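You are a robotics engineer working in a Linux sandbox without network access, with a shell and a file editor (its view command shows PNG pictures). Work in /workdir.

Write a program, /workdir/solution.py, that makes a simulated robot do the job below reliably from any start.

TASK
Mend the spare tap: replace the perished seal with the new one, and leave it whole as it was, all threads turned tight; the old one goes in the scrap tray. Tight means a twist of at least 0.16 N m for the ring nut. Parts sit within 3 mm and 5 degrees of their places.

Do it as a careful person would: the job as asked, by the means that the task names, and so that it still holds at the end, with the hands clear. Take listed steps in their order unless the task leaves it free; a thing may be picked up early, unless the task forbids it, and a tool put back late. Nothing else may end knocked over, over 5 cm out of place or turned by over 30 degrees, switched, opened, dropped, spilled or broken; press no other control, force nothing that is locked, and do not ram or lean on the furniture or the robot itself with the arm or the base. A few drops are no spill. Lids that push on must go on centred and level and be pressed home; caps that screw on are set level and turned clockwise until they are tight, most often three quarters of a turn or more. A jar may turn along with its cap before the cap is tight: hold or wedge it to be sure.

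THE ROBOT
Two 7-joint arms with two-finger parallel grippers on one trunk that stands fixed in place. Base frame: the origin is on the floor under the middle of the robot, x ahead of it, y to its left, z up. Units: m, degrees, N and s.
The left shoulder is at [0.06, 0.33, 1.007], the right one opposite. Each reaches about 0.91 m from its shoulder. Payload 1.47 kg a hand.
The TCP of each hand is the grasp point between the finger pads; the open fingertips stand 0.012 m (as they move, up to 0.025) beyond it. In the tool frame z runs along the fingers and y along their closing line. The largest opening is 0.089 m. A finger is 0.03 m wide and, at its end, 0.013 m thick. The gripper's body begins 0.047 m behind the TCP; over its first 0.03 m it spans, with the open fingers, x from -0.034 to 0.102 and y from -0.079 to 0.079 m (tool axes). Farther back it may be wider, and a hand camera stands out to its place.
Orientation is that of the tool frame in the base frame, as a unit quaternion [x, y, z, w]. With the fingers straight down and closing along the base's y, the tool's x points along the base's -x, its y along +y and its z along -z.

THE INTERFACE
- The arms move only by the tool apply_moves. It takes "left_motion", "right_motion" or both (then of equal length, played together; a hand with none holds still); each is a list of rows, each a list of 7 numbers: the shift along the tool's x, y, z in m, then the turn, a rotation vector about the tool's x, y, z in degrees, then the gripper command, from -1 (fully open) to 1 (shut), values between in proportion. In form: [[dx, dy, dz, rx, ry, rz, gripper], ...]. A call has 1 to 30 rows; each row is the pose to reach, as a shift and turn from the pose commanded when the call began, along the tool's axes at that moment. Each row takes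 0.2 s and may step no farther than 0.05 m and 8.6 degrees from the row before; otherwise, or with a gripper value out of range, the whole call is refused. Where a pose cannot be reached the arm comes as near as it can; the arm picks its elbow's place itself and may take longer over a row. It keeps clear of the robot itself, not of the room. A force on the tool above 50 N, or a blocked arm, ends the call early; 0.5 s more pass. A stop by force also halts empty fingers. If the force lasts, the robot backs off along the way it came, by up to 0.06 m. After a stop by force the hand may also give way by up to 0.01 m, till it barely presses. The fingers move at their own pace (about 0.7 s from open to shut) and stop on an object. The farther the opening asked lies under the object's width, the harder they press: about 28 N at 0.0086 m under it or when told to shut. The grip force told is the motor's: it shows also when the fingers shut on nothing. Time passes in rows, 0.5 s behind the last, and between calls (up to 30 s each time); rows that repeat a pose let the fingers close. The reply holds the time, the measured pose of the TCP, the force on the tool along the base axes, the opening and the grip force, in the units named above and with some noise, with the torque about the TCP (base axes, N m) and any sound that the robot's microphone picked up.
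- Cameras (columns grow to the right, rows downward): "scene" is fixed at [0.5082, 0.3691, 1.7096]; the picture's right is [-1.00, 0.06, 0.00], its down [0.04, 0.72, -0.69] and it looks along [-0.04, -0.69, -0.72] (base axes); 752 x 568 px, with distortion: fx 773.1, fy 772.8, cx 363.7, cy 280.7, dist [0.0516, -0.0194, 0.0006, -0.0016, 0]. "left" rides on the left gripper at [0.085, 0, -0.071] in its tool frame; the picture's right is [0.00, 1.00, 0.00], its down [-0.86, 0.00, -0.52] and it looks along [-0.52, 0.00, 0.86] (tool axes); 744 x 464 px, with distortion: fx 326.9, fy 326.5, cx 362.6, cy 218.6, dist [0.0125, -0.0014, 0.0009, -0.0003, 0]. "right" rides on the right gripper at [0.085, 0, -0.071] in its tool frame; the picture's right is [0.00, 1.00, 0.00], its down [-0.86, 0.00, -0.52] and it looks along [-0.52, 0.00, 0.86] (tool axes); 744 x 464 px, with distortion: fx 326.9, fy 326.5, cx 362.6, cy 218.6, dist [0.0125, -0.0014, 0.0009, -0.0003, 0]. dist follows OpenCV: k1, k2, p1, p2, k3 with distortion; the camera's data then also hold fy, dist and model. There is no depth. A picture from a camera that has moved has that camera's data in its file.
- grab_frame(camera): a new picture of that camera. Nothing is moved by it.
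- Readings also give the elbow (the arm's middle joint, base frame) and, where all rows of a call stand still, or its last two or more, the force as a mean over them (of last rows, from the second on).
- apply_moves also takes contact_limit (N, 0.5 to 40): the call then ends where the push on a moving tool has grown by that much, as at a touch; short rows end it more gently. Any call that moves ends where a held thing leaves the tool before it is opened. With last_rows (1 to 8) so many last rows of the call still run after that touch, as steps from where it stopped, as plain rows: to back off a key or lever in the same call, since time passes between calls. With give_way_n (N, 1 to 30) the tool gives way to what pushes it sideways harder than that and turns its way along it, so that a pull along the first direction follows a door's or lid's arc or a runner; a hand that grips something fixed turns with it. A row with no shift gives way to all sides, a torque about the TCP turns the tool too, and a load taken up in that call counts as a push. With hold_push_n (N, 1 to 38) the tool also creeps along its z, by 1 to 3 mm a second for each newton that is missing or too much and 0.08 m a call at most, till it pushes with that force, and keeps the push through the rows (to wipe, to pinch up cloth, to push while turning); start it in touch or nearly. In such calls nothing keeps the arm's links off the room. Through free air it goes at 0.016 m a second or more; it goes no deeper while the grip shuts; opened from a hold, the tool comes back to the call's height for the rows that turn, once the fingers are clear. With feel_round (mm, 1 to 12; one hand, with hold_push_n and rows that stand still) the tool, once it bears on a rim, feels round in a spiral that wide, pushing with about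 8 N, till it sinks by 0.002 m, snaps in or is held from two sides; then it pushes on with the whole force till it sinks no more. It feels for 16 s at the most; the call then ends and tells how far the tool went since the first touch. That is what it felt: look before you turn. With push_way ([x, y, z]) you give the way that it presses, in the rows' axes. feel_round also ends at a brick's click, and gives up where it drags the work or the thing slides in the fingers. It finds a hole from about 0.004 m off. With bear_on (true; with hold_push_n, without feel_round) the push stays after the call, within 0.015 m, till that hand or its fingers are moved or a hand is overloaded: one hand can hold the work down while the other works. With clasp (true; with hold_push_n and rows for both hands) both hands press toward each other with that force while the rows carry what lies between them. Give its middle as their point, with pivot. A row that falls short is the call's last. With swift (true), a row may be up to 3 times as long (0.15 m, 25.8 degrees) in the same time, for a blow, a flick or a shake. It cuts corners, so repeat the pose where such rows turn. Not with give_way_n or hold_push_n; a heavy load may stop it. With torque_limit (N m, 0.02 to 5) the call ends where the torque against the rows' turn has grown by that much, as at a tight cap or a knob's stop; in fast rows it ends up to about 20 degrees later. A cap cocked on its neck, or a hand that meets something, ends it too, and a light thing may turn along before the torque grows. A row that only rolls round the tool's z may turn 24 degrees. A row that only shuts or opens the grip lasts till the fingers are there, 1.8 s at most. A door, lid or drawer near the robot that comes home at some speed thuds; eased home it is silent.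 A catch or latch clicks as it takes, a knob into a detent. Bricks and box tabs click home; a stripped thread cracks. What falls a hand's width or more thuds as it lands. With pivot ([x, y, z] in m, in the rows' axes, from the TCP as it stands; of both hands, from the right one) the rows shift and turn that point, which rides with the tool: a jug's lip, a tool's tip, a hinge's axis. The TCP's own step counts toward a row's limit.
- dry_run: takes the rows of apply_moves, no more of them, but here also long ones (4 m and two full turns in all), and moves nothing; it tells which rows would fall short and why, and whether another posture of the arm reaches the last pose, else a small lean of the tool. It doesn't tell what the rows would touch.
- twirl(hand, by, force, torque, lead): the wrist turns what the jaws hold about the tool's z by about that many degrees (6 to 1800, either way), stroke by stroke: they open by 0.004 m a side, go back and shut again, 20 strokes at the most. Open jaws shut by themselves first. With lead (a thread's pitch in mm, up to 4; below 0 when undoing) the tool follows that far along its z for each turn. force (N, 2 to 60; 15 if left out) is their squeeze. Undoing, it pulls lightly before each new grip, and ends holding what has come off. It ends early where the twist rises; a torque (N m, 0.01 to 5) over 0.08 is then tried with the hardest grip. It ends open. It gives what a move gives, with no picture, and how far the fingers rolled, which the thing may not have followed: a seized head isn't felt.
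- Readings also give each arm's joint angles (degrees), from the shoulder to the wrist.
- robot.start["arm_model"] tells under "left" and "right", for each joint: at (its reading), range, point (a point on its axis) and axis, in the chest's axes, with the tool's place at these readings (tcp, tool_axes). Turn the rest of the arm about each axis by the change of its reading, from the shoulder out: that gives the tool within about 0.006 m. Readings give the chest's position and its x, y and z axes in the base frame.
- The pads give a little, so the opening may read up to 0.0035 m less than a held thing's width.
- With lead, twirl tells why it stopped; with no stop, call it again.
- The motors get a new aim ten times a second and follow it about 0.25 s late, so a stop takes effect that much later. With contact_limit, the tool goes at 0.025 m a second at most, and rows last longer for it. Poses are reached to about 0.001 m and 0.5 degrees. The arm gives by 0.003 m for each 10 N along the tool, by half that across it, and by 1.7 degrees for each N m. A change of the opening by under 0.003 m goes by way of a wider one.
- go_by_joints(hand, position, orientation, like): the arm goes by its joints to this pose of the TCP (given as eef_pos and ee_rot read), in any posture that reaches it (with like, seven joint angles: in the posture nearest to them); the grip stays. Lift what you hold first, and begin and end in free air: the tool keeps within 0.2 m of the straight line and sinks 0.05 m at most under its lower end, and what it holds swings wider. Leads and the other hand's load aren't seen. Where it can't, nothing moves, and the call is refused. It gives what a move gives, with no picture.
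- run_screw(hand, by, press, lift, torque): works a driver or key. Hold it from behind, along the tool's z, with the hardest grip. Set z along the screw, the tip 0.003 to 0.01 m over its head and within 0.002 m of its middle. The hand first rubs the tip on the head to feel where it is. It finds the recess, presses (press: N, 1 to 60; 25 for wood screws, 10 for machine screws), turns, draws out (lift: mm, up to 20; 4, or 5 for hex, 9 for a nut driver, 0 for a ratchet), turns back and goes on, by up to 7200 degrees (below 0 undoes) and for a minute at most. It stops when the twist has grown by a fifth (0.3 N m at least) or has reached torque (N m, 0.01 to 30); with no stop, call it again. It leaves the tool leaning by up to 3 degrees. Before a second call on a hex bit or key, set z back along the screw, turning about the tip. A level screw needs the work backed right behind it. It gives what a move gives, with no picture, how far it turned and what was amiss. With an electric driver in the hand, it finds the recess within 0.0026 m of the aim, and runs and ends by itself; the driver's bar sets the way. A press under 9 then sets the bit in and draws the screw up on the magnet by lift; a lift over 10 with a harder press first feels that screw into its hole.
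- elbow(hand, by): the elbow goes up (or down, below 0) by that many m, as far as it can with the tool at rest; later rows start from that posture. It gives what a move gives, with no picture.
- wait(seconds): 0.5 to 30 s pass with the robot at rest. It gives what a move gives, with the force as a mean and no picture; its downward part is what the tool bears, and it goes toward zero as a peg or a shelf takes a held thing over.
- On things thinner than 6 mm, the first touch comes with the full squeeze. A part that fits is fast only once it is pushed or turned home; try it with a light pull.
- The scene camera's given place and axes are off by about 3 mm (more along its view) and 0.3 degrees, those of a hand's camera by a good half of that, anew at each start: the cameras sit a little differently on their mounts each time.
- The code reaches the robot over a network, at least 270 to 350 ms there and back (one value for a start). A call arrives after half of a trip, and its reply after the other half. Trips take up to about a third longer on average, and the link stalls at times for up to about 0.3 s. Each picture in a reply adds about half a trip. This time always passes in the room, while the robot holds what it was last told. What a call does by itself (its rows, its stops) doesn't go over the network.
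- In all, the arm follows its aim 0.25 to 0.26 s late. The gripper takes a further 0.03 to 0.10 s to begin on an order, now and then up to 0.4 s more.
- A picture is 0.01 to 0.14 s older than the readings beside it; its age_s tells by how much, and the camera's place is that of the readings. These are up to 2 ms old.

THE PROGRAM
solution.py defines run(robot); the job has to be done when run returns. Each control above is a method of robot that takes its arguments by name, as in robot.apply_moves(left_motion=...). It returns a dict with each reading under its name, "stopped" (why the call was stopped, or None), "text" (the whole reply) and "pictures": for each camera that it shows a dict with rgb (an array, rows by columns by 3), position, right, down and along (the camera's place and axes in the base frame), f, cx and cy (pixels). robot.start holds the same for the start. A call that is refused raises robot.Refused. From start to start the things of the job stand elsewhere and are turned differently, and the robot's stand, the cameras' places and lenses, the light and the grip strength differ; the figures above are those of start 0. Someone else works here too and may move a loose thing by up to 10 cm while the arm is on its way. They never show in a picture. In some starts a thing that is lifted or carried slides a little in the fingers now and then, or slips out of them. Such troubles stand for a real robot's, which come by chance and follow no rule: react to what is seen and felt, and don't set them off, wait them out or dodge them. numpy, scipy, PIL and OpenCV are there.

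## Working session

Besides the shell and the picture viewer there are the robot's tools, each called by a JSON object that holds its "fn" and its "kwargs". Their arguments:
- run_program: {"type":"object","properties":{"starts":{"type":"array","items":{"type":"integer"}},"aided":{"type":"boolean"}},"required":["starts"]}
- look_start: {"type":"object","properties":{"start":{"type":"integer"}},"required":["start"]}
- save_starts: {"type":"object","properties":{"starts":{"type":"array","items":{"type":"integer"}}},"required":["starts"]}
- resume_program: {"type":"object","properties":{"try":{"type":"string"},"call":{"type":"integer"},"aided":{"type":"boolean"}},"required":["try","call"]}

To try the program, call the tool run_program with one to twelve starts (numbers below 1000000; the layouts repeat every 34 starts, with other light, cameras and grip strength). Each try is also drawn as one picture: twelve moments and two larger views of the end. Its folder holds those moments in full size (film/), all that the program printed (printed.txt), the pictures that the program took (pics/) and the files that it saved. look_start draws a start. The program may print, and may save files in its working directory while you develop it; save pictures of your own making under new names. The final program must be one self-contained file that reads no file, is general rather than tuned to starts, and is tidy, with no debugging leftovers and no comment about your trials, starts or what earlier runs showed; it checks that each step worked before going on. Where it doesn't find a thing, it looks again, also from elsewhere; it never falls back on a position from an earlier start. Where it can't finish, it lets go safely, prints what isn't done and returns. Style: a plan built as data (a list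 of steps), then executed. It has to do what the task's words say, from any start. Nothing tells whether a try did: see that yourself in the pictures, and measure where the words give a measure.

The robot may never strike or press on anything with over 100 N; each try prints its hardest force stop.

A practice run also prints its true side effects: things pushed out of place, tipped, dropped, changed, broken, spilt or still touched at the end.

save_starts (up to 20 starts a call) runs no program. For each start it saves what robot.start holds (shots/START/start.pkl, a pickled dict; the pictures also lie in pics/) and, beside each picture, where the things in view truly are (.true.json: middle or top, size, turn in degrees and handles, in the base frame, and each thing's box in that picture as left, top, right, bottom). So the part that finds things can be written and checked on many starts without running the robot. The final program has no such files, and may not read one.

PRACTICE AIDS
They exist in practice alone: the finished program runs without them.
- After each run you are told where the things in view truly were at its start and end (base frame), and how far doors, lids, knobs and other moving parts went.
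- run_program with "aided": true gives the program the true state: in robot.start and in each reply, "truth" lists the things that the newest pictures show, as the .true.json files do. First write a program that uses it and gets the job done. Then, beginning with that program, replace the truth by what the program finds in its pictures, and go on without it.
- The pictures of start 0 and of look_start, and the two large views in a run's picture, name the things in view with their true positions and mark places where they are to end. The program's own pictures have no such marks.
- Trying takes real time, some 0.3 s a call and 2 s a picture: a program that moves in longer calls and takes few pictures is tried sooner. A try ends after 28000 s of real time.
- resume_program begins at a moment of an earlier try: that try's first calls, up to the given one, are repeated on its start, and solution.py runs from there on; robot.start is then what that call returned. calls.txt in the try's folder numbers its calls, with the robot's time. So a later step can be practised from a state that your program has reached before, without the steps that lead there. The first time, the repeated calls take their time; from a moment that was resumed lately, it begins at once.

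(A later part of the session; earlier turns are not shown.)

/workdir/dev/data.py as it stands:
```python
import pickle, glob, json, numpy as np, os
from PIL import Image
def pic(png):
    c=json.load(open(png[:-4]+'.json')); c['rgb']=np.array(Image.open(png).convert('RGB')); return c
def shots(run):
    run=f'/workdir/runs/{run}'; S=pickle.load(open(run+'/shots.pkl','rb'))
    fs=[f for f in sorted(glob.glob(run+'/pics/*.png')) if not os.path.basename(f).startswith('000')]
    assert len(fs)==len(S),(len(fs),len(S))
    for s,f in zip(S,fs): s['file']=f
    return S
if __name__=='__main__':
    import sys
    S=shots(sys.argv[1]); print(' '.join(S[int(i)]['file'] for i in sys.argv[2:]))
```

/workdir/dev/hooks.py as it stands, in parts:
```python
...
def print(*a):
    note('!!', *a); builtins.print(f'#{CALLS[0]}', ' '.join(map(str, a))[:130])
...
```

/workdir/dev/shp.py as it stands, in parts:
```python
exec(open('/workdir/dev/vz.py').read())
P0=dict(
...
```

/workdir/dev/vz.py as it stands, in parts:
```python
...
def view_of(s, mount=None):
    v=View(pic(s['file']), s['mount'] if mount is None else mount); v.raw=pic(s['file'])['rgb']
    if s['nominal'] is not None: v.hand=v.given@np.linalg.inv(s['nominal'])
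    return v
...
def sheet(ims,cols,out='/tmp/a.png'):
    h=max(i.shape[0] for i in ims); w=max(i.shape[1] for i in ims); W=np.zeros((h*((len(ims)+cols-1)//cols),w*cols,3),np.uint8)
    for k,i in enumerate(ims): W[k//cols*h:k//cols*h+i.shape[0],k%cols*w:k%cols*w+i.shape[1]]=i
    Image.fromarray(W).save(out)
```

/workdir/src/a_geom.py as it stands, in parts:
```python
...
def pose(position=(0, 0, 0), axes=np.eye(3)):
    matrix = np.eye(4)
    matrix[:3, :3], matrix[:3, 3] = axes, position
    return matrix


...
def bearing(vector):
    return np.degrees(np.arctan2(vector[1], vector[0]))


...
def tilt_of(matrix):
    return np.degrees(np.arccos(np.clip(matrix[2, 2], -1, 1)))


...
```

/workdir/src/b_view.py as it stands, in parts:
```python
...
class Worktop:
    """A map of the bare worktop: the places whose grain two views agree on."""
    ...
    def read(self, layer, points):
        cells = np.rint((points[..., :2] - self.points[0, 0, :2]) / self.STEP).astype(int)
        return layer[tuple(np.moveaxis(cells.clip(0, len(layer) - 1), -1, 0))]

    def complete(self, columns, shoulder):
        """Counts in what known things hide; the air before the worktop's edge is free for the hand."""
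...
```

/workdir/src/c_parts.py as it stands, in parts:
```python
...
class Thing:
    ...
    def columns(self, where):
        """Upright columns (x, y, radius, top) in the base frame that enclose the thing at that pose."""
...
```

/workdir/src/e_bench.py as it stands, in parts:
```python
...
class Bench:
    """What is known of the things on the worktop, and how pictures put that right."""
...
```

{"fn": "run_program", "kwargs": {"starts": [58,67,100], "aided": true}}

```text
start 58: the program ran to its end; ended at 995 s after 402 calls; force stops 0; side effects: none; picture: runs/017_start58/film.png
truly, at the start (base frame, m): new seal middle [0.581, 0.156, 0.904], turned 8.0 degrees; swivel spout middle [0.485, 0.349, 1.0], turned -45.0 degrees; slip ring middle [0.53, 0.305, 1.014], turned -45.0 degrees; tap shroud middle [0.53, 0.304, 1.036], turned -45.0 degrees; tap handle middle [0.506, 0.28, 1.07], turned -45.0 degrees; perished seal middle [0.53, 0.304, 0.964], turned -45.0 degrees; scrap top [0.704, 0.201, 0.904], turned -27.0 degrees
truly, at the end (base frame, m): new seal middle [0.53, 0.304, 0.964], turned 34.0 degrees; swivel spout middle [0.484, 0.348, 1.0], turned -44.0 degrees; slip ring middle [0.53, 0.304, 1.014], turned -89.0 degrees; tap shroud middle [0.53, 0.304, 1.036], turned -105.0 degrees; tap handle middle [0.506, 0.28, 1.07], turned -45.0 degrees; perished seal middle [0.706, 0.201, 0.908], turned -29.0 degrees; scrap top [0.704, 0.201, 0.904], turned -27.0 degrees
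truly, parts that move: kettle lid turns from 0 (shut) to 82 (open) degrees: -0 at the start, -0 to -0 on the way, -0 at the end; kettle switch turns from 0 (shut) to 14 (open) degrees: 0 at the start, 0 to 0 on the way, 0 at the end; kitchen scale tare button slides from 0 (shut) to 2 (open) mm: -0 at the start, -0 to -0 on the way, -0 at the end; left pan cupboard door turns from 0 (shut) to 108 (open) degrees: 0 at the start, 0 to 0 on the way, 0 at the end; middle cupboard drawer slides from 0 (shut) to 473 (open) mm: 0 at the start, 0 to 0 on the way, 0 at the end; right pan cupboard door turns from 0 (shut) to 108 (open) degrees: 0 at the start, 0 to 0 on the way, 0 at the end
#138 Setback (take the spout off): the spout catches on the post
#157 Setback (put the old seal in the scrap tray): the old seal catches on the post
#179 Setback (fit the new seal): the new seal catches on the post
#192 Setback (fit the new seal): the new seal catches on the post
#229 Setback (put the spout back): the spout catches on the post
#243 Setback (put the spout back): the spout catches on the post
#381 Setback (put the handle back): the handle catches on the post
#402 The tap is mended.

start 67: the program ran to its end; ended at 458 s after 164 calls; force stops 0; side effects: mx spout is still touched; pressed on wallx+ with the arm or base; picture: runs/017_start67/film.png
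truly, at the start (base frame, m): new seal middle [0.561, -0.353, 0.904], turned 134.0 degrees; swivel spout middle [0.54, 0.004, 1.0], turned -90.0 degrees; slip ring middle [0.54, -0.059, 1.014], turned -90.0 degrees; tap shroud middle [0.54, -0.06, 1.036], turned -90.0 degrees; tap handle middle [0.506, -0.06, 1.07], turned -90.0 degrees; perished seal middle [0.54, -0.06, 0.964], turned -90.0 degrees; scrap top [0.581, -0.234, 0.904], turned -77.0 degrees; scrap tray middle [0.581, -0.234, 0.911], turned -77.0 degrees
truly, at the end (base frame, m): new seal middle [0.561, -0.353, 0.904], turned 134.0 degrees; swivel spout middle [0.684, -0.404, 1.002], turned 2.0 degrees; slip ring middle [0.466, 0.149, 0.904], turned -59.0 degrees; ring nut middle [0.646, -0.347, 0.907], turned -103.0 degrees; tap shroud middle [0.645, -0.108, 0.915], turned -120.0 degrees; tap handle middle [0.465, -0.193, 0.917], turned 0.0 degrees; perished seal middle [0.54, -0.06, 0.964], turned -88.0 degrees; scrap top [0.581, -0.234, 0.904], turned -77.0 degrees; teapot lid middle [0.852, -0.353, 1.029], turned -60.0 degrees; teapot middle [0.85, -0.35, 0.959], turned -60.0 degrees; scrap tray middle [0.581, -0.234, 0.911], turned -77.0 degrees; kettle switch middle [0.793, -0.138, 0.938], turned to 0.0 degrees (shut 0.0, open 14.0); kettle middle [0.89, -0.114, 1.014], turned -90.0 degrees; kettle lid middle [0.891, -0.086, 1.115], turned to -0.0 degrees (shut 0.0, open 82.0); kettle base middle [0.89, -0.082, 0.911], turned -90.0 degrees
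truly, parts that move: kettle switch turns from 0 (shut) to 14 (open) degrees: 0 at the start, 0 to 0 on the way, 0 at the end; kettle lid turns from 0 (shut) to 82 (open) degrees: -0 at the start, -0 to -0 on the way, -0 at the end; kitchen scale tare button slides from 0 (shut) to 2 (open) mm: -0 at the start, -0 to -0 on the way, -0 at the end; middle cupboard drawer slides from 0 (shut) to 473 (open) mm: 0 at the start, 0 to 0 on the way, 0 at the end; left pan cupboard door turns from 0 (shut) to 108 (open) degrees: 0 at the start, 0 to 0 on the way, 0 at the end
#132 Setback (take the spout off): the arm fell short
#135 Setback (take the spout off): stopped in row 4 (right hand): the arm was blocked (forearm on something outside); the commanded pos
#138 Setback (take the spout off): the arm fell short
#141 Setback (take the spout off): stopped in row 2 (right hand): the arm was blocked (forearm on something outside); the commanded pos
#144 Setback (take the spout off): the arm fell short
#147 Setback (take the spout off): stopped in row 4 (right hand): the arm was blocked (forearm on something outside); the commanded pos
#150 Setback (take the spout off): the arm fell short
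#152 Setback (let go safely): stopped in row 2 (right hand): the arm was blocked (forearm on something outside); the commanded pose is 
#154 Setback (let go safely): the arm fell short
#156 Setback (let go safely): stopped in row 4 (right hand): the arm was blocked (forearm on something outside); the commanded pose is 
#158 Setback (let go safely): the arm fell short
#160 Setback (let go safely): stopped in row 3 (right hand): the arm was blocked (forearm on something outside); the commanded pose is 
#162 Setback (let go safely): the arm fell short
#164 Setback (let go safely): stopped in row 4 (right hand): the arm was blocked (forearm on something outside); the commanded pose is 
#164 Not done: take the spout off; put the old seal in the scrap tray; fit the new seal; put the spout back; put the slip ring back; pu

start 100: the program ran to its end; ended at 408 s after 147 calls; force stops 0; side effects: mx spout is still touched; picture: runs/017_start100/film.png
truly, at the start (base frame, m): new seal middle [0.543, -0.25, 0.904], turned -178.0 degrees; swivel spout middle [0.59, -0.046, 1.0], turned -90.0 degrees; slip ring middle [0.59, -0.109, 1.014], turned -90.0 degrees; tap shroud middle [0.59, -0.11, 1.036], turned -90.0 degrees; tap handle middle [0.556, -0.11, 1.07], turned -90.0 degrees; perished seal middle [0.59, -0.11, 0.964], turned -90.0 degrees; scrap top [0.517, -0.374, 0.904], turned -40.0 degrees
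truly, at the end (base frame, m): new seal middle [0.543, -0.25, 0.904], turned -178.0 degrees; swivel spout middle [0.588, -0.046, 1.11], turned -89.0 degrees; slip ring middle [0.665, -0.425, 0.904], turned -149.0 degrees; ring nut middle [0.5, 0.085, 0.907], turned -43.0 degrees; tap shroud middle [0.484, -0.171, 0.915], turned -120.0 degrees; tap handle middle [0.672, -0.285, 0.917], turned 119.0 degrees; perished seal middle [0.589, -0.111, 0.964], turned -89.0 degrees; scrap top [0.517, -0.374, 0.904], turned -40.0 degrees; kettle switch middle [0.843, -0.187, 0.938], turned to 0.0 degrees (shut 0.0, open 14.0); kitchen scale tare button middle [0.844, 0.085, 0.919], slid to -0.0 (shut 0.0, open 0.002); kettle lid middle [0.941, -0.135, 1.115], turned to -0.0 degrees (shut 0.0, open 82.0); kettle middle [0.94, -0.163, 1.014], turned -90.0 degrees; scrap tray middle [0.517, -0.374, 0.911], turned -40.0 degrees; kettle base middle [0.94, -0.132, 0.911], turned -90.0 degrees; kitchen scale middle [0.93, 0.14, 0.909], turned -90.0 degrees
truly, parts that move: kettle switch turns from 0 (shut) to 14 (open) degrees: 0 at the start, 0 to 0 on the way, 0 at the end; kettle lid turns from 0 (shut) to 82 (open) degrees: -0 at the start, -0 to -0 on the way, -0 at the end; kitchen scale tare button slides from 0 (shut) to 2 (open) mm: -0 at the start, -0 to -0 on the way, -0 at the end; left pan cupboard door turns from 0 (shut) to 108 (open) degrees: 0 at the start, 0 to 0 on the way, 0 at the end; middle cupboard drawer slides from 0 (shut) to 473 (open) mm: 0 at the start, 0 to 0 on the way, 0 at the end
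#128 Setback (take the spout off): the spout catches on the post
#130 Setback (take the spout off): there is no room for the spout
#132 Setback (take the spout off): there is no room for the spout
#134 Setback (take the spout off): there is no room for the spout
#136 Setback (take the spout off): there is no room for the spout
#138 Setback (take the spout off): there is no room for the spout
#140 Setback (take the spout off): there is no room for the spout
#141 Setback (let go safely): there is no room for the spout
#142 Setback (let go safely): there is no room for the spout
#143 Setback (let go safely): there is no room for the spout
#144 Setback (let go safely): there is no room for the spout
#145 Setback (let go safely): there is no room for the spout
#146 Setback (let go safely): there is no room for the spout
#147 Setback (let go safely): there is no room for the spout
#147 Not done: take the spout off; put the old seal in the scrap tray; fit the new seal; put the spout back; put the slip ring back; pu
```

```bash
cd /workdir; grep -E "sight|post|hold|aim|touches|STEP|!!" runs/017_start58/log.txt | cut -c1-125 | sed 's/   sight/ s/; s/  */ /g'
```

```text
STEP look the bench over 0
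 s handle [0.5308 0.3035 1.0531] t0 y-134.8 [0.48 0.93 1. 0.85] err [ 0.8 -0.6 -0.4] T0
 s spout [0.53 0.3042 0.9677] t0 y136.0 [0.41 0.89 0.56 0.69] err [-0.6 -0.7 0.7] T1
 s scrap tray [0.7044 0.2011 0.9002] t0 y-27.5 [0.62 0.99 1. 1.02] err [0.4 0.1 0.2] T0
 s new seal [0.5818 0.1558 0.9002] t0 y0.0 [0.76 0.98 1. 1.15] err [ 0.8 -0.2 0.2] T0
STEP take the handle off 0
 post [-0.5 -0.6] [0.44 0.9 0.37] err [ 0.3 -0.9]
 s handle [0.5301 0.3036 1.0773] t1 y-135.0 [0.45 0.7 1. 0.73] err [ 0. -0.5 0.8] T0
 hold handle [-1.1 -0.2 -0.8] [0. 0. 0.1] False
 s handle [0.5867 0.4339 0.8999] t0 y-30.3 [0.73 0.98 1. 1.12] err [ 0. -1.3 -0.8] T0
STEP take the shroud off 0
 post [0.5 0.5] [0.48 0.81 0.64] err [ 0.8 -0.4]
 s shroud [0.5306 0.3025 1.0776] t0 y-0.0 [0.51 0.85 1. 0.85] err [ 0.6 -0.5 0.1] T0
 hold shroud [-1.5 -0.1 -0.3] [-0. 0. 0.] False
 s shroud [0.5157 0.1976 0.9012] t0 y-60.0 [0.68 0.92 1. 1.05] err [ 0.7 -0.4 1.7] T0
STEP undo the ring nut 0
 post [-0.4 0.3] [0.5 0.88 0.88] err [ 0.4 -0.1]
 s ring nut [0.5319 0.3035 1.0759] t1 y-23.9 [0.57 0.84 1. 0.9 ] err [ 0.9 -0.5 -0.1] T0
 hold ring nut [-1.1 -0. -0. ] [ 0. -0. 0.] False
 s ring nut [0.3335 0.394 0.8994] t0 y29.9 [0.82 1. 1. 1.22] err [ 0.5 -0. -0.6] T0
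STEP take the slip ring off 0
 post [ 0.1 -0.4] [0.52 0.91 0.89] err [ 0.6 -0.6]
 s slip ring [0.5292 0.3027 1.0763] t1 y0.0 [0.67 0.96 1. 1.05] err [ 0.2 -0.3 0.3] T1
 hold slip ring [-1.7 -0.2 -0.4] [-0. 0. 0.] False
 s slip ring [0.6522 0.334 0.9011] t0 y60.1 [0.83 0.74 1. 1.12] err [ 0.2 -0.1 1.1] T0
STEP take the spout off 0
 post [-0.2 0.1] [0.61 0.91 0.78] err [ 0.3 -0.5]
!! Setback (take the spout off): the spout catches on the post
STEP take the spout off 1
 s spout [0.5294 0.3042 1.0768] t1 y136.2 [0.51 0.92 0.92 0.88] err [-0.4 -0.9 0.9] T1
 hold spout [-1.8 -0.2 0.1] [ 0. 0. -0.2] False
 s spout [0.5012 0.4996 0.903 ] t7 y-2.0 [0.5 0.83 1. 0.83] err [ 1.1 -1.7 0.2] T7
STEP put the old seal in the scrap tray 0
 post [0.2 0.1] [0.59 0.92 0.92] err [ 0.5 -0.4]
!! Setback (put the old seal in the scrap tray): the old seal catches on the post
STEP put the old seal in the scrap tray 1
 s old seal [0.5304 0.3027 1.0764] t0 y0.1 [0.58 0.48 1. 0.77] err [ 0.4 -0.3 0.4] T1
 hold old seal [-0.8 -0.3 -0.8] [ 0. -0. -0.] False
 s scrap tray [0.7051 0.2009 0.9004] t0 y-27.2 [0.71 1. 0.58 1.02] err [ 1.1 -0.1 0.4] T0
 s old seal [0.7063 0.2007 0.9049] t0 y0.0 [0.56 0.73 1. 0.85] err [ 0.3 -0.3 0.9] T0
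STEP fit the new seal 0
 s new seal [0.5824 0.1551 0.9009] t0 y0.0 [0.77 0.99 1. 1.17] err [ 1.4 -0.9 0.9] T0
 s new seal [0.5824 0.1541 0.9763] t0 y0.0 [0.59 0.99 1. 0.98] err [ 0.4 -0.9 0.3] T0
 hold new seal [-1.8 -0.1 -0.1] [-0. 0. 0.] False
 s new seal [0.5314 0.3574 1.0756] t1 y15.0 [0.67 0.99 1. 1.06] err [ 0.4 -0.6 -0.4] T0
 hold new seal [-2.3 -0.2 -0.1] [-0. 0. 0.] False
 post [ 0.3 -0.4] [0.49 0.83 0.98] err [ 0.8 -0.8]
 aim [-0.4 -0. 68.7]
 aim [ 0.2 -0. 24.2]
!! Setback (fit the new seal): the new seal catches on the post
STEP fit the new seal 1
 s new seal [0.5332 0.3032 1.0766] t0 y15.0 [0.54 0.98 1. 0.93] err [ 1.2 -0.8 0.6] T2
 hold new seal [-1.4 -0.3 -1.3] [-0. 0. 0.] False
 s new seal [0.5314 0.3574 1.0757] t1 y15.0 [0.57 0.98 1. 0.97] err [ 0.4 -0.6 -0.3] T1
 hold new seal [-1.8 -0.1 -0.6] [-0. 0. -0.] False
 post [0. 0.3] [0.49 0.82 0.98] err [ 0.9 -0.5]
 aim [ 0.1 0.9 70.2]
 touches [ 2.0906 -4.6104]
 touches [ 4.3432 -2.6591]
 aim [ 0.2 0.3 10.1]
!! Setback (fit the new seal): the new seal catches on the post
STEP fit the new seal 2
 s new seal [0.5314 0.3024 1.0758] t1 y15.0 [0.56 0.99 1. 0.95] err [ 1.4 -0.6 0.8] T2
 hold new seal [-1.4 -0.2 -1.4] [-0. 0. -0.] False
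 s new seal [0.5322 0.3584 1.076 ] t1 y15.0 [0.57 0.99 1. 0.96] err [ 1.2 -0.6 1. ] T1
 hold new seal [-1.5 -0.1 -1.1] [-0. 0. -0.] False
 post [-0.3 0.1] [0.49 0.83 0.98] err [ 0.6 -0.4]
 aim [ 0.6 -0.8 68.9]
 touches [ 3.2314 -3.6683]
 touches [ 4.2676 -2.6313]
 aim [ 0. 0.3 -3. ]
 s new seal [0.5309 0.3034 0.9614] t0 y0.0 [0.68 0.95 0.68 1.06] err [ 0.9 -0.6 -2.6] T7
STEP put the spout back 0
 s spout [0.5012 0.4997 0.9031] t7 y-2.2 [0.55 0.83 1. 0.89] err [ 1.1 -1.8 0.3] T7
 s spout [0.4999 0.4989 0.9796] t7 y-1.9 [0.5 0.69 0.93 0.78] err [ 0.8 -0.3 0.9] T7
 hold spout [-0.5 -0.7 0.1] [ 0. 0. -0.2] False
 s spout [0.4912 0.2645 1.0701] t5 y136.2 [0.56 0.91 0.91 0.92] err [-0.3 -0.3 0.1] T4
 hold spout [-2.6 -0. 5.1] [-0.5 -4.4 -0.4] False
 post [-0.1 -0.4] [0.55 0.9 0.67] err [ 0.5 -0.8]
 aim [ -0.3 0.8 108. ]
 aim [-0.5 0.2 62.2]
!! Setback (put the spout back): the spout catches on the post
STEP put the spout back 1
 s spout [0.5317 0.3019 1.0752] t0 y136.2 [0.57 0.89 0.91 0.92] err [-0.1 -0.2 0.3] T0
 hold spout [-2.6 -0. 5.1] [-0.5 -4.4 -0.6] False
 s spout [0.4924 0.2637 1.0766] t1 y136.0 [0.58 0.9 0.91 0.94] err [-0.3 -0.3 0.7] T0
 hold spout [-2.6 -0. 5.1] [-0.5 -4.4 -0.4] False
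 post [0.2 0.3] [0.54 0.89 0.69] err [ 0.7 -0.5]
 aim [ 0.2 1. 106.6]
 touches [ 2.0846 -5.2144]
 touches [ 4.4405 -3.0464]
 aim [-0.1 -0.4 16. ]
!! Setback (put the spout back): the spout catches on the post
STEP put the spout back 2
 s spout [0.5305 0.3025 1.0752] t1 y136.1 [0.55 0.87 0.91 0.89] err [-0.2 -0.6 -0.7] T1
 hold spout [-2.4 0. 6. ] [-0.5 -4.4 -0.5] False
 s spout [0.4932 0.2627 1.0758] t1 y136.1 [0.54 0.88 0.91 0.9 ] err [ 0.5 -0.3 -1.1] T1
 hold spout [-2.4 -0. 6. ] [-0.5 -4.4 -0.5] False
 post [-0.1 0. ] [0.54 0.91 0.69] err [ 0.5 -0.5]
 aim [ 0.7 1.3 106.2]
 touches [ 2.3592 -4.8582]
 touches [ 4.5696 -3.3362]
 aim [-0.7 -0.2 -0.4]
 s spout [0.5301 0.3036 0.9688] t0 y136.8 [0.55 0.86 0.85 0.89] err [-0.1 -0.9 1.8] T1
STEP put the slip ring back 0
 s slip ring [0.6522 0.3342 0.9014] t0 y60.1 [0.83 0.72 1. 1.11] err [0.2 0.2 1.4] T0
 s slip ring [0.6535 0.3342 1.0039] t1 y60.1 [0.68 0.72 1. 0.96] err [0.5 0.2 0.9] T0
 hold slip ring [-0.5 -0.3 0.1] [0. 0. 0.] False
 s slip ring [0.492 0.2631 1.076 ] t1 y-45.0 [0.63 0.9 1. 0.99] err [ 1. -0.9 1. ] T0
 hold slip ring [-0.6 -0.2 0.4] [0. 0. 0.] False
 post [-0.3 0.2] [0.48 0.9 0.87] err [ 0.3 -0.3]
 aim [-0.8 0.9 65.3]
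 aim [-0.4 0.3 0.6]
 s slip ring [0.5308 0.3027 1.012 ] t0 y0.0 [0.63 0.96 0.67 1.02] err [ 0.8 -1.3 2. ] T1
STEP put the ring nut back 0
 s ring nut [0.3339 0.3936 0.8994] t0 y29.9 [0.85 0.99 1. 1.24] err [ 0.8 -0.4 -0.6] T0
 s ring nut [0.3336 0.3941 1.0021] t1 y29.9 [0.72 1. 1. 1.12] err [-0.4 -0.9 0.1] T0
 hold ring nut [-1. -0.2 -0.3] [-0. -0. -0.] False
 s ring nut [0.5321 0.358 1.0757] t0 y-14.6 [0.68 0.86 1. 1.02] err [-0.9 -1. -1.3] T0
 hold ring nut [-1.7 -0.2 0.3] [-0. -0. -0.] False
 post [ 0.7 -0.1] [0.51 0.8 0.88] err [ 1. -0.4]
 aim [ 0.8 1.5 48. ]
 aim [-0.7 -0.5 2.5]
 s ring nut [0.5304 0.3036 1.0277] t0 y0.0 [0.82 1. 0.86 1.22] err [ 0.4 -0.4 -0.3] T0
STEP turn the ring nut tight 0
 post [-0.1 0.2] [0.54 0.86 0.78] err [ 0.9 -0.2]
 s ring nut [0.5308 0.3036 1.0191] t0 y0.0 [0.83 1. 0.8 1.23] err [ 0.8 -0.4 0.1] T0
STEP see that the spout points as before 0
 s spout [0.5301 0.303 0.9677] t0 y136.5 [0.48 0.83 0.68 0.82] err [ 0.1 -1.3 0.7] T1
STEP put the shroud back 0
 s shroud [0.5156 0.1973 0.9014] t0 y-60.0 [0.67 0.93 1. 1.04] err [ 0.7 -0.7 1.9] T0
 s shroud [0.5149 0.1975 1.0217] t0 y-60.0 [0.66 0.76 1. 0.97] err [-0.1 -0.5 0.2] T0
 hold shroud [-2. -0.2 1. ] [ 0. -0. -0.] False
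 s shroud [0.4827 0.2736 1.0757] t1 y-60.0 [0.65 0.74 1. 0.94] err [-0.2 -0.4 0.2] T0
 hold shroud [-2. -0.2 1. ] [-0. -0. -0.] False
 post [-0.8 -0.3] [0.5 0.92 0.83] err [ 0. -0.6]
 aim [ 0.6 -0.3 56.3]
 aim [0.1 1.6 0.2]
 s shroud [0.5307 0.3035 1.0205] t0 y0.0 [0.59 0.97 0.87 0.98] err [ 0.7 -0.5 -0. ] T0
STEP put the handle back 0
 s handle [0.5867 0.4339 0.8997] t0 y-30.3 [0.71 0.97 1. 1.1 ] err [ 0.1 -1.3 -0.9] T0
 s handle [0.587 0.4329 0.9873] t1 y-29.5 [0.47 0.9 1. 0.83] err [ 0.6 -0.9 0.7] T0
 hold handle [-0.3 -0.2 -1.1] [ 0. -0. -0.9] False
 s handle [0.4909 0.3427 1.0751] t0 y-134.5 [0.45 0.69 1. 0.73] err [ 0.1 -0.6 0.7] T0
 hold handle [-0.3 -0.2 -1.1] [ 0. -0. -1.] False
 post [0.2 0.5] [0.5 0.87 0.39] err [ 0.2 -0. ]
 aim [ 0. 0.4 23.2]
 aim [ 0.7 -0.5 12.7]
!! Setback (put the handle back): the handle catches on the post
STEP put the handle back 1
 s handle [0.5303 0.3026 1.0761] t1 y-135.0 [0.45 0.73 1. 0.74] err [ 0.3 -0.5 0.7] T0
 hold handle [-0.4 -0.3 -0.9] [ 0. -0. -1.] False
 s handle [0.4912 0.3435 1.0764] t0 y-134.9 [0.44 0.69 1. 0.72] err [ 0.2 -0.6 0.9] T0
 hold handle [-0.3 -0.2 -1.1] [ 0. -0. -1.] False
 post [ 0. -0.] [0.5 0.87 0.4 ] err [ 0.2 -0.1]
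 aim [-0.5 -0.5 21.8]
 aim [ 0.4 -0.1 0.7]
 s handle [0.5296 0.3031 1.0545] t0 y-135.0 [0.55 0.84 1. 0.89] err [-0.5 -0.9 1. ] T3
STEP see that the handle points as before 0
 s handle [0.5297 0.3032 1.0537] t0 y-134.7 [0.48 0.99 0.98 0.87] err [-0.3 -1. 0.2] T3
STEP see that the old seal is still in the tray 0
 s scrap tray [0.7051 0.2029 0.9004] t0 y-27.2 [0. 0. 0. 0.] err [1.1 1.9 0.4] T0
 s scrap tray [0.7047 0.201 0.9005] t0 y-27.3 [0.78 0.99 1. 1.18] err [ 0.7 -0. 0.5] T0
 s old seal [0.7061 0.2002 0.905 ] t0 y0.0 [0.63 0.57 1. 0.85] err [ 0.1 -0.8 1. ] T0
STEP take the hand away 0
!! The tap is mended.
```

```bash
cd /workdir; for s in 67 100; do awk '/STEP take the spout off 0/,/STEP take the spout off 2/' runs/017_start$s/log.txt | cut -c1-190| sed 's/  */ /g'; echo; done; awk '/STEP take the handle off 0/,/STEP undo/' runs/017_start100/log.txt | grep -E "^[0-9]+ \[[0-9]+\] 3 " | cut -c1-150| sed 's/  */ /g'
```

```text
STEP take the spout off 0
122 [346] 22 [0.5332 0.0063 1.0988] y-73 l0 F [ 0.3 -0.1 -0.3] T 0.0 op 0.0386 q [ 24 -5 107]
123 [348] 5 [ 0.54 -0.0064 1.1015] y-89 l0 F [-0.3 0.1 0.2] T 0.0 op 0.0386 q [ 23 -8 121]
124 pic 18
 post [-1. 0.5] [0.6 0.94 0.77] err [-0.3 -1. ]
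125 [350] 4 [ 0.5387 -0.0065 1.1011] y-89 l0 F [ 0. -0.3 0.2] T 0.02 op 0.0386 q [ 23 -8 121]
126 [352] 2 [ 0.538 -0.0061 1.0573] y-89 l0 F [0.1 0.9 0.5] T -0.01 op 0.0386 q [ 21 -7 121]
127 [355] 14 c [ 0.5383 -0.0063 1.012 ] y-89 l0 F [-0.2 0.1 -0. ] T -0.01 op 0.0386 q [ 20 -7 121]
128 [357] 1 [ 0.5384 -0.0061 1.0123] y-89 l0 F [ 0.4 0.1 -0.2] T 0.0 op 0.0207 q [ 20 -7 121]
129 [364] 29 c [ 0.5389 -0.0056 1.1197] y-89 l0 F [ 0. -0.2 -2.2] T 0.0 op 0.0207 q [ 25 -7 121]
130 pic 19
 sight spout [ 0.5396 -0.0596 1.0757] t0 y91.8 [0.52 0.91 0.91 0.88] err [-0.4 -0.1 1.5] T1
 hold spout [-2. -0.4 -0.3] [ 0. -0. -0.4] False
131 [373] 30 [ 0.6655 -0.3565 1.0193] y-14 l6 F [-0.9 1.1 -1.7] T -0.03 op 0.0207 q [ 21 -10 9]
132 [376] 8 [ 0.6903 -0.4076 1.0213] y1 l7 F [ 0. 0. -2.4] T 0.01 op 0.0207 q [ 27 -8 -11] the right forearm leant on something, up to 35 N hardest press of base, trunk or arm so far: 
!! Setback (take the spout off): the arm fell short
STEP take the spout off 1
133 [377] 3 c [ 0.6903 -0.4076 1.0213] y1 l7 F [ 0.3 0.2 -2.3] T -0.01 op 0.0207 q [ 27 -8 -11] the right forearm leant on something, up to 35 N hardest press of base, trunk or arm so far
134 pic 20
 sight spout [ 0.7486 -0.4082 0.9842] t7 y-179.2 [0.51 0.9 0.91 0.87] err [-0.5 -1.1 1.1] T8
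 hold spout [-2.1 -0.4 -0.4] [ 0. 0. -0.2] False
135 [383] 4 [ 0.693 -0.4077 1.0207] y1 l7 F [ 0.2 -0.2 -2.2] T 0.0 op 0.0207 q [ 28 -8 -11] the right forearm leant on something, up to 59 N hardest press of base, trunk or arm so far: 5
!! Setback (take the spout off): stopped in row 4 (right hand): the arm was blocked (forearm on something outside); the commanded pose is now the measured one
STEP take the spout off 2

STEP take the spout off 0
121 [333] 3 [ 0.6622 -0.4253 1.0026] y-0 l0 F [-0. -0.2 0.1] T 0.01 op 0.0387 q [ 29 -18 -14]
122 [338] 18 [ 0.5884 -0.0552 1.0986] y-89 l0 F [-0.2 0.2 -0. ] T 0.01 op 0.0387 q [ 29 -19 112]
123 pic 18
 post [-0.7 0.1] [0.6 0.94 0.77] err [-1.2 0.1]
124 [341] 4 [ 0.5885 -0.054 1.0997] y-89 l0 F [ 0.1 0.2 -0.1] T 0.02 op 0.0387 q [ 29 -19 112]
125 [342] 2 [ 0.5874 -0.0547 1.0592] y-89 l0 F [-0.6 0.1 0.4] T 0.01 op 0.0387 q [ 26 -19 112]
126 [346] 14 c [ 0.5882 -0.0546 1.0131] y-89 l0 F [-0.2 0.1 0.2] T 0.01 op 0.0387 q [ 26 -21 111]
127 [347] 1 [ 0.5883 -0.0547 1.0134] y-89 l0 F [0.3 0.1 0.1] T 0.02 op 0.0208 q [ 26 -21 111]
128 [349] 30 c [ 0.5879 -0.0554 1.028 ] y-89 l0 F [ 0.5 -0.1 -3.1] T 0.06 op 0.0208 q [ 26 -21 111] stopped in row 7 (right hand): the force on the tool changed by as muc
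!! Setback (take the spout off): the spout catches on the post
STEP take the spout off 1
129 [356] 26 c [ 0.5882 -0.0548 1.1228] y-89 l0 F [-0.1 -0. -2. ] T 0.02 op 0.0208 q [ 33 -20 112]
130 pic 19
 sight spout [ 0.5881 -0.1091 1.0772] t1 y91.4 [0.55 0.9 0.9 0.9 ] err [-1.5 0.3 0.4] T1
 hold spout [-0. 0.1 0.6] [ 0. -0. -0.6] False
!! Setback (take the spout off): there is no room for the spout
STEP take the spout off 2

21 [80] 3 [ 0.588 -0.1101 1.0799] y-180 l0 F [ 1.7 2.6 -1.3] T -0.02 op 0.038 q [ 23 35 -150]
22 [81] 3 [ 0.588 -0.1101 1.0799] y-180 l0 F [ 2.1 3.1 -5.6] T -0.03 op 0.038 q [ 23 35 -150]
23 [82] 3 [ 0.588 -0.1101 1.0799] y-180 l0 F [ 2.6 3.4 -8.4] T -0.03 op 0.038 q [ 23 35 -150]
24 [84] 3 [ 0.5877 -0.1102 1.0883] y-180 l0 F [ 0.1 1.2 -0.7] T -0.02 op 0.038 q [ 23 35 -150] heard: pop
38 [123] 3 [ 0.5903 -0.1098 1.0467] y30 l0 F [ 1.9 2. -1.4] T 0.0 op 0.0551 q [20 17 -4]
39 [124] 3 [ 0.5895 -0.1102 1.0506] y30 l0 F [-0.2 0.1 -0. ] T 0.0 op 0.0551 q [20 17 -4] heard: pop
40 [126] 3 [ 0.5894 -0.1101 1.0524] y30 l0 F [-0.1 -0.2 -0.6] T 0.0 op 0.0551 q [20 17 -4]
```

```bash
cd /workdir; grep -E "^(13[6-9]|15[5-8]|17[7-9]|18[0-9]|19[0-3]|20[0-6]|22[7-9]|23[0-9]|24[0-3]|25[4-8]|37[89]|38[0-9]|39[0-2]) " runs/017_start58/log.txt | grep -v pic | cut -c1-130| sed 's/  */ /g'
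```

```text
136 [364] 14 c [0.4912 0.3417 1.0118] y-44 l0 F [-0.2 -0.2 0.2] T -0.02 op 0.0393 q [ -9 -4 -45]
137 [366] 1 [0.4912 0.3418 1.012 ] y-44 l0 F [0. 0.2 0.4] T 0.0 op 0.0207 q [ -9 -4 -45]
138 [368] 29 c [0.491 0.3418 1.0248] y-44 l0 F [ 0.9 0.3 -2.9] T 0.0 op 0.0207 q [ -9 -4 -45] stopped in row 6 (left hand): the
139 [374] 26 c [0.4909 0.3422 1.121 ] y-44 l0 F [-0. 0.2 -2.3] T 0.01 op 0.0207 q [ -8 -4 -45]
155 [419] 14 c [0.5229 0.3036 0.9879] y0 l55 F [-0.2 0.1 -0.1] T 0.0 op 0.0659 q [-21 23 26]
156 [421] 1 [0.5227 0.3035 0.9877] y0 l55 F [0.2 0.3 0.1] T 0.01 op 0.0478 q [-21 23 26]
157 [424] 30 c [0.5224 0.3038 1.0199] y0 l55 F [-0.5 -0.3 -1. ] T 0.01 op 0.0478 q [-25 9 29] stopped in row 10 (left hand): th
158 [429] 23 c [0.5224 0.3033 1.1032] y0 l55 F [-0.2 -0. 0.2] T -0.01 op 0.0478 q [-34 -5 23]
178 [474] 5 [0.5319 0.303 1.1005] y-0 l0 F [-0.2 -0.4 0.2] T 0.0 op 0.0478 q [ 0 29 3]
179 [478] 21 c [0.5325 0.303 1.056 ] y-0 l0 F [-1. 0.5 -0.7] T -0.01 op 0.0478 q [-1 28 3] stopped in row 14 (left hand): the 
180 [482] 14 c [0.5325 0.304 1.1002] y-0 l0 F [ 0.4 -0.2 -0.3] T 0.0 op 0.0478 q [ 0 28 3]
182 [486] 7 [0.5311 0.3581 1.1003] y-0 l0 F [ 0.1 0.1 -0. ] T 0.03 op 0.0473 q [-1 24 -4]
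184 [490] 5 [0.5318 0.3043 1.1015] y-0 l0 F [-0.2 -0.1 -0.1] T -0.03 op 0.0473 q [ 0 27 3]
185 [493] 12 c [0.5322 0.303 1.0608] y-0 l0 F [ 0.1 0.2 -0.3] T 0.02 op 0.0473 q [-1 27 3]
186 [495] 7 c [0.534 0.303 1.061] y-0 l0 F [-0.3 -0.2 -0.6] T -0.02 op 0.0473 q [-1 27 3] stopped in row 3 (left hand): the force
187 [497] 8 c [0.5273 0.3033 1.0607] y-0 l0 F [ 0.5 1.2 -0.8] T 0.04 op 0.0473 q [-2 27 2] stopped in row 6 (left hand): the for
188 [498] 3 [0.5312 0.3028 1.06 ] y-0 l0 F [-0.1 -0. -0.3] T 0.02 op 0.0473 q [-1 27 3]
189 [500] 7 c [0.5313 0.3074 1.0599] y-0 l0 F [ 0.1 -0.1 0.1] T -0.01 op 0.0473 q [-1 26 2] stopped in row 5 (left hand): the fo
190 [502] 9 c [0.5306 0.3004 1.0599] y-0 l0 F [0.3 1.3 0.1] T 0.04 op 0.0473 q [-1 27 3] stopped in row 6 (left hand): the force 
191 [504] 3 [0.5312 0.3036 1.061 ] y-0 l0 F [-0.1 0.3 0. ] T 0.0 op 0.0473 q [-1 26 3]
192 [506] 11 c [0.5312 0.3041 1.0414] y-0 l0 F [ 0.6 -0.2 -1.8] T 0.02 op 0.0473 q [-1 26 2] stopped in row 7 (left hand): the fo
193 [510] 17 c [0.5307 0.303 1.0991] y-0 l0 F [-0. -0.1 -0.1] T 0.02 op 0.0473 q [-1 26 3]
200 [525] 9 c [0.5273 0.3035 1.0607] y-0 l0 F [ 1.6 -0.1 -0.4] T 0.03 op 0.0473 q [-2 25 2] stopped in row 7 (left hand): the for
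201 [526] 3 [0.5304 0.3031 1.0611] y-0 l0 F [ 0.2 -0.1 -0.1] T -0.05 op 0.0473 q [-2 25 3]
202 [528] 7 c [0.5296 0.3075 1.061 ] y-0 l0 F [-0.3 -0.3 0. ] T 0.02 op 0.0473 q [-2 24 2] stopped in row 4 (left hand): the for
203 [530] 9 c [0.53 0.3006 1.0606] y-0 l0 F [-0.3 0.8 -1.1] T -0.02 op 0.0473 q [-2 25 3] stopped in row 5 (left hand): the fo
204 [532] 3 [0.5305 0.3042 1.0604] y-0 l0 F [-0.2 0.1 0. ] T 0.02 op 0.0473 q [-2 24 2]
205 [534] 11 c [0.5306 0.3044 1.0277] y-0 l0 F [ 0.2 0.1 -0. ] T 0.01 op 0.0473 q [-1 24 2]
206 [536] 1 [0.5306 0.3044 1.0278] y-0 l0 F [0.3 0.1 0. ] T -0.04 op 0.0623 q [-1 24 3]
228 [584] 5 [0.4889 0.3437 1.1222] y-44 l4 F [-0. -0.2 -2.4] T 0.0 op 0.0211 q [-12 -19 -44]
229 [587] 30 c [0.4887 0.3431 1.0764] y-44 l4 F [-0.7 1.3 -1.8] T -0.03 op 0.0211 q [-13 -18 -44] stopped in row 13 (left hand): 
230 [591] 14 c [0.4896 0.3427 1.1215] y-44 l4 F [ 0. -0. -2.1] T -0.01 op 0.0211 q [-12 -18 -44]
232 [594] 0 hpol [0.4895 0.3433 1.1217] y-44 l4 F [ 1.2 0.7 -2.6] T 0.03 op 0.0211 q [-12 -5 -47]
233 [596] 7 [0.4502 0.3045 1.1226] y-44 l4 F [-0.4 -0.1 -2.2] T 0.01 op 0.0211 q [-19 -2 -42]
235 [599] 5 [0.4895 0.3442 1.1208] y-44 l4 F [-0. 0.6 -2.5] T -0.02 op 0.0211 q [-12 -5 -47]
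236 [602] 12 c [0.4893 0.3421 1.084 ] y-44 l4 F [-0.2 -0. -2.9] T -0.03 op 0.0211 q [-12 -5 -47]
237 [604] 7 c [0.4912 0.3417 1.0833] y-44 l4 F [-0.1 -0.4 -2.8] T 0.01 op 0.0211 q [-12 -5 -47] stopped in row 3 (left hand): the
238 [606] 8 c [0.4852 0.346 1.0827] y-44 l4 F [-0.1 0.2 -2.7] T 0.01 op 0.0211 q [-13 -6 -47] stopped in row 6 (left hand): the
239 [607] 3 [0.4879 0.3433 1.0824] y-44 l4 F [-0.2 -0. -2.3] T -0.02 op 0.0211 q [-13 -5 -47]
240 [609] 7 c [0.4917 0.3463 1.0829] y-44 l4 F [-0.4 -0.9 -2.7] T -0.08 op 0.0211 q [-12 -6 -48] stopped in row 5 (left hand): th
241 [611] 9 c [0.486 0.3414 1.0834] y-44 l4 F [ 0.7 0.9 -2.7] T 0.04 op 0.0211 q [-13 -5 -47] stopped in row 6 (left hand): the
242 [613] 3 [0.4891 0.344 1.0826] y-44 l4 F [-0.3 0.2 -2.2] T 0.01 op 0.0211 q [-12 -5 -47]
243 [617] 21 c [0.4887 0.3437 1.0302] y-44 l4 F [-0.8 0.5 -3. ] T 0.01 op 0.0211 q [-12 -6 -48] stopped in row 15 (left hand): t
254 [641] 9 c [0.4851 0.3423 1.0856] y-44 l5 F [ 0.8 0.7 -1.3] T 0.04 op 0.0211 q [-13 -5 -47] stopped in row 6 (left hand): the
255 [643] 3 [0.4887 0.3453 1.0854] y-44 l4 F [-0.3 0.3 -2.1] T 0.0 op 0.0211 q [-12 -6 -48]
256 [648] 21 c [0.4881 0.3444 1.0147] y-44 l4 F [-0.5 0.2 -2. ] T -0.01 op 0.0211 q [-12 -6 -48] stopped in row 20 (left hand): 
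257 [649] 1 [0.4883 0.3445 1.0151] y-44 l5 F [ 0.1 -0.2 -1. ] T -0.01 op 0.0349 q [-12 -6 -48]
258 [651] 7 [0.4878 0.3451 1.1021] y-44 l5 F [0. 0.1 0.4] T 0.01 op 0.0349 q [-12 -6 -47]
378 [935] 20 [0.4906 0.3425 1.101 ] y-136 l0 F [ 0.1 -0. -0.6] T 0.0 op 0.038 q [ -9 -8 -136]
380 [939] 5 [0.5292 0.3037 1.1024] y-136 l0 F [ 0.2 -0.1 -0.4] T -0.02 op 0.038 q [ -1 -6 -132]
381 [941] 9 c [0.5299 0.3028 1.0919] y-136 l0 F [-0.5 0.1 -1.1] T 0.02 op 0.038 q [ -1 -6 -133] stopped in row 5 (left hand): 
382 [943] 5 c [0.53 0.3026 1.1024] y-136 l0 F [-0.1 -0.2 -0.8] T 0.02 op 0.038 q [ -1 -6 -133]
384 [947] 7 [0.4905 0.3436 1.1024] y-136 l0 F [-0.3 0. -0.6] T -0.01 op 0.038 q [ -9 -8 -137]
386 [951] 5 [0.5286 0.3028 1.101 ] y-136 l0 F [ 0.2 -0.1 -0.6] T -0.04 op 0.038 q [ -2 -6 -133]
387 [954] 9 c [0.5295 0.3032 1.0799] y-136 l0 F [ 0. 0.7 -2. ] T 0.04 op 0.038 q [ -2 -6 -133] heard: snap stopped in row 8 (
388 [955] 4 c [0.5295 0.3032 1.0799] y-136 l0 F [-2.4 1.2 8.1] T 0.01 op 0.038 q [ -2 -6 -133]
389 [957] 3 [0.5295 0.3032 1.0799] y-136 l0 F [-0.6 0.2 -2.2] T -0.02 op 0.038 q [ -2 -6 -133]
390 [958] 5 c [0.5298 0.3034 1.0812] y-136 l0 F [-0.6 0.2 3.3] T -0.01 op 0.038 q [ -2 -6 -133] heard: pop stopped in row 2 (
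391 [959] 1 [0.5298 0.3032 1.0798] y-136 l0 F [-0.3 -0.3 0.3] T 0.01 op 0.052 q [ -2 -6 -133]
392 [961] 5 [0.5289 0.3028 1.1215] y-136 l0 F [ 0. -0.4 0.2] T -0.02 op 0.052 q [ -1 -6 -133]
```

```bash
cd /workdir; export OMP_NUM_THREADS=1 OPENBLAS_NUM_THREADS=1; cat > dev/off.py <<'EOF'
"""offline helpers for runs made with the new hooks"""
exec(open('/workdir/dev/vz.py').read())
import time
VERBOSE=[True]
def note(*a): VERBOSE[0] and print(*a)
def note_sighting(t,s): s is not None and note('  sight',t.name,s.pose[:3,3],round(tilt_of(s.pose)),round(bearing(s.pose[:3,0]),1),np.round([s.edges,s.colour,s.visible,s.merit],2))
def note_post(b,shift,s): note('  post',shift*1e3,s.edges)
def note_hold(*a): pass
def note_aim(*a): pass
def view_at(S,i):
    v=view_of(S[i],S[6]['mount']); v.opening=S[i]['op']; return v
def bench_at(S,i,worktop=False):
    b=Bench(); s=S[i]
    for t in b.tap,b.tray,*b.parts.values(): t.pose=s['poses'].get(t.name)
    for n,y in s['yaws'].items(): b.parts[n].yaw=y
    if worktop:
        b0=bench_at(S,6); b.worktop=Worktop([view_at(S,k) for k in range(6)],b0.axis); b.worktop.complete(b0.columns(),np.array([.06,.33 if s['camera']=='left' else -.33,1.007]))
    return b
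def draw_map(b):
    w=b.worktop; T=w.points[250,250]
    im=np.repeat((w.bare*50+(w.margin>0)*40+(w.headroom>0)*40).astype(np.uint8)[...,None],3,2).copy()
    for x,y,r,t in b.columns(): cv2.circle(im,(int((y-T[1]+.5)/.002),int((x-T[0]+.5)/.002)),int(r/.002),(255,255,0),1)
    return im[::-1,::-1]
EOF
python3 - <<'EOF'
exec(open('dev/off.py').read())
ims=[]
for r in '017_start67','017_start100','017_start58':
    S=shots(r); ims.append(draw_map(bench_at(S,19,True)))
sheet(ims,3)
EOF
```

```text
(no output)
```

```bash
cd /workdir; ls; ls src dev; wc -l src/*; cat build.sh; ls runs
```

```text
build.sh
dev
pics
runs
shots
solution.py
src
start0
tab.py
dev:
a1.py
acc.py
acc2.py
calshape.py
cam.py
data.py
e1.py
e2.py
e3.py
e4.py
e5.py
hooks.py
kin.py
lib0.py
m1.py
mock.py
mont.py
off.py
params.json
probe.py
s1.py
shp.py
stubs.py
t1.py
t2.py
t3.py
t4.py
tcol.py
tfp.py
tseek.py
vz.py

src:
a_geom.py
b_view.py
bb_shape.py
c_parts.py
d_arm.py
e_bench.py
f_scout.py
g_handler.py
h_job.py
  111 src/a_geom.py
  180 src/b_view.py
  173 src/bb_shape.py
  142 src/c_parts.py
  232 src/d_arm.py
  164 src/e_bench.py
  148 src/f_scout.py
  277 src/g_handler.py
  200 src/h_job.py
 1627 total
#!/bin/bash
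# usage: build.sh [extra files...]
cd /workdir && cat src/*.py "$@" > solution.py && python3 -c "import ast;ast.parse(open('solution.py').read())" && wc -l solution.py
002_start1
004_start34
005_start34
006_start34
007_start34
008_start34
009_start34
010_start34
011_start34
012_start41
012_start46
012_start58
012_start59
013_start35
014_start35
014_start44
014_start58
015_start35
015_start44
015_start67
016_start35
016_start44
016_start67
017_start100
017_start58
017_start67
```

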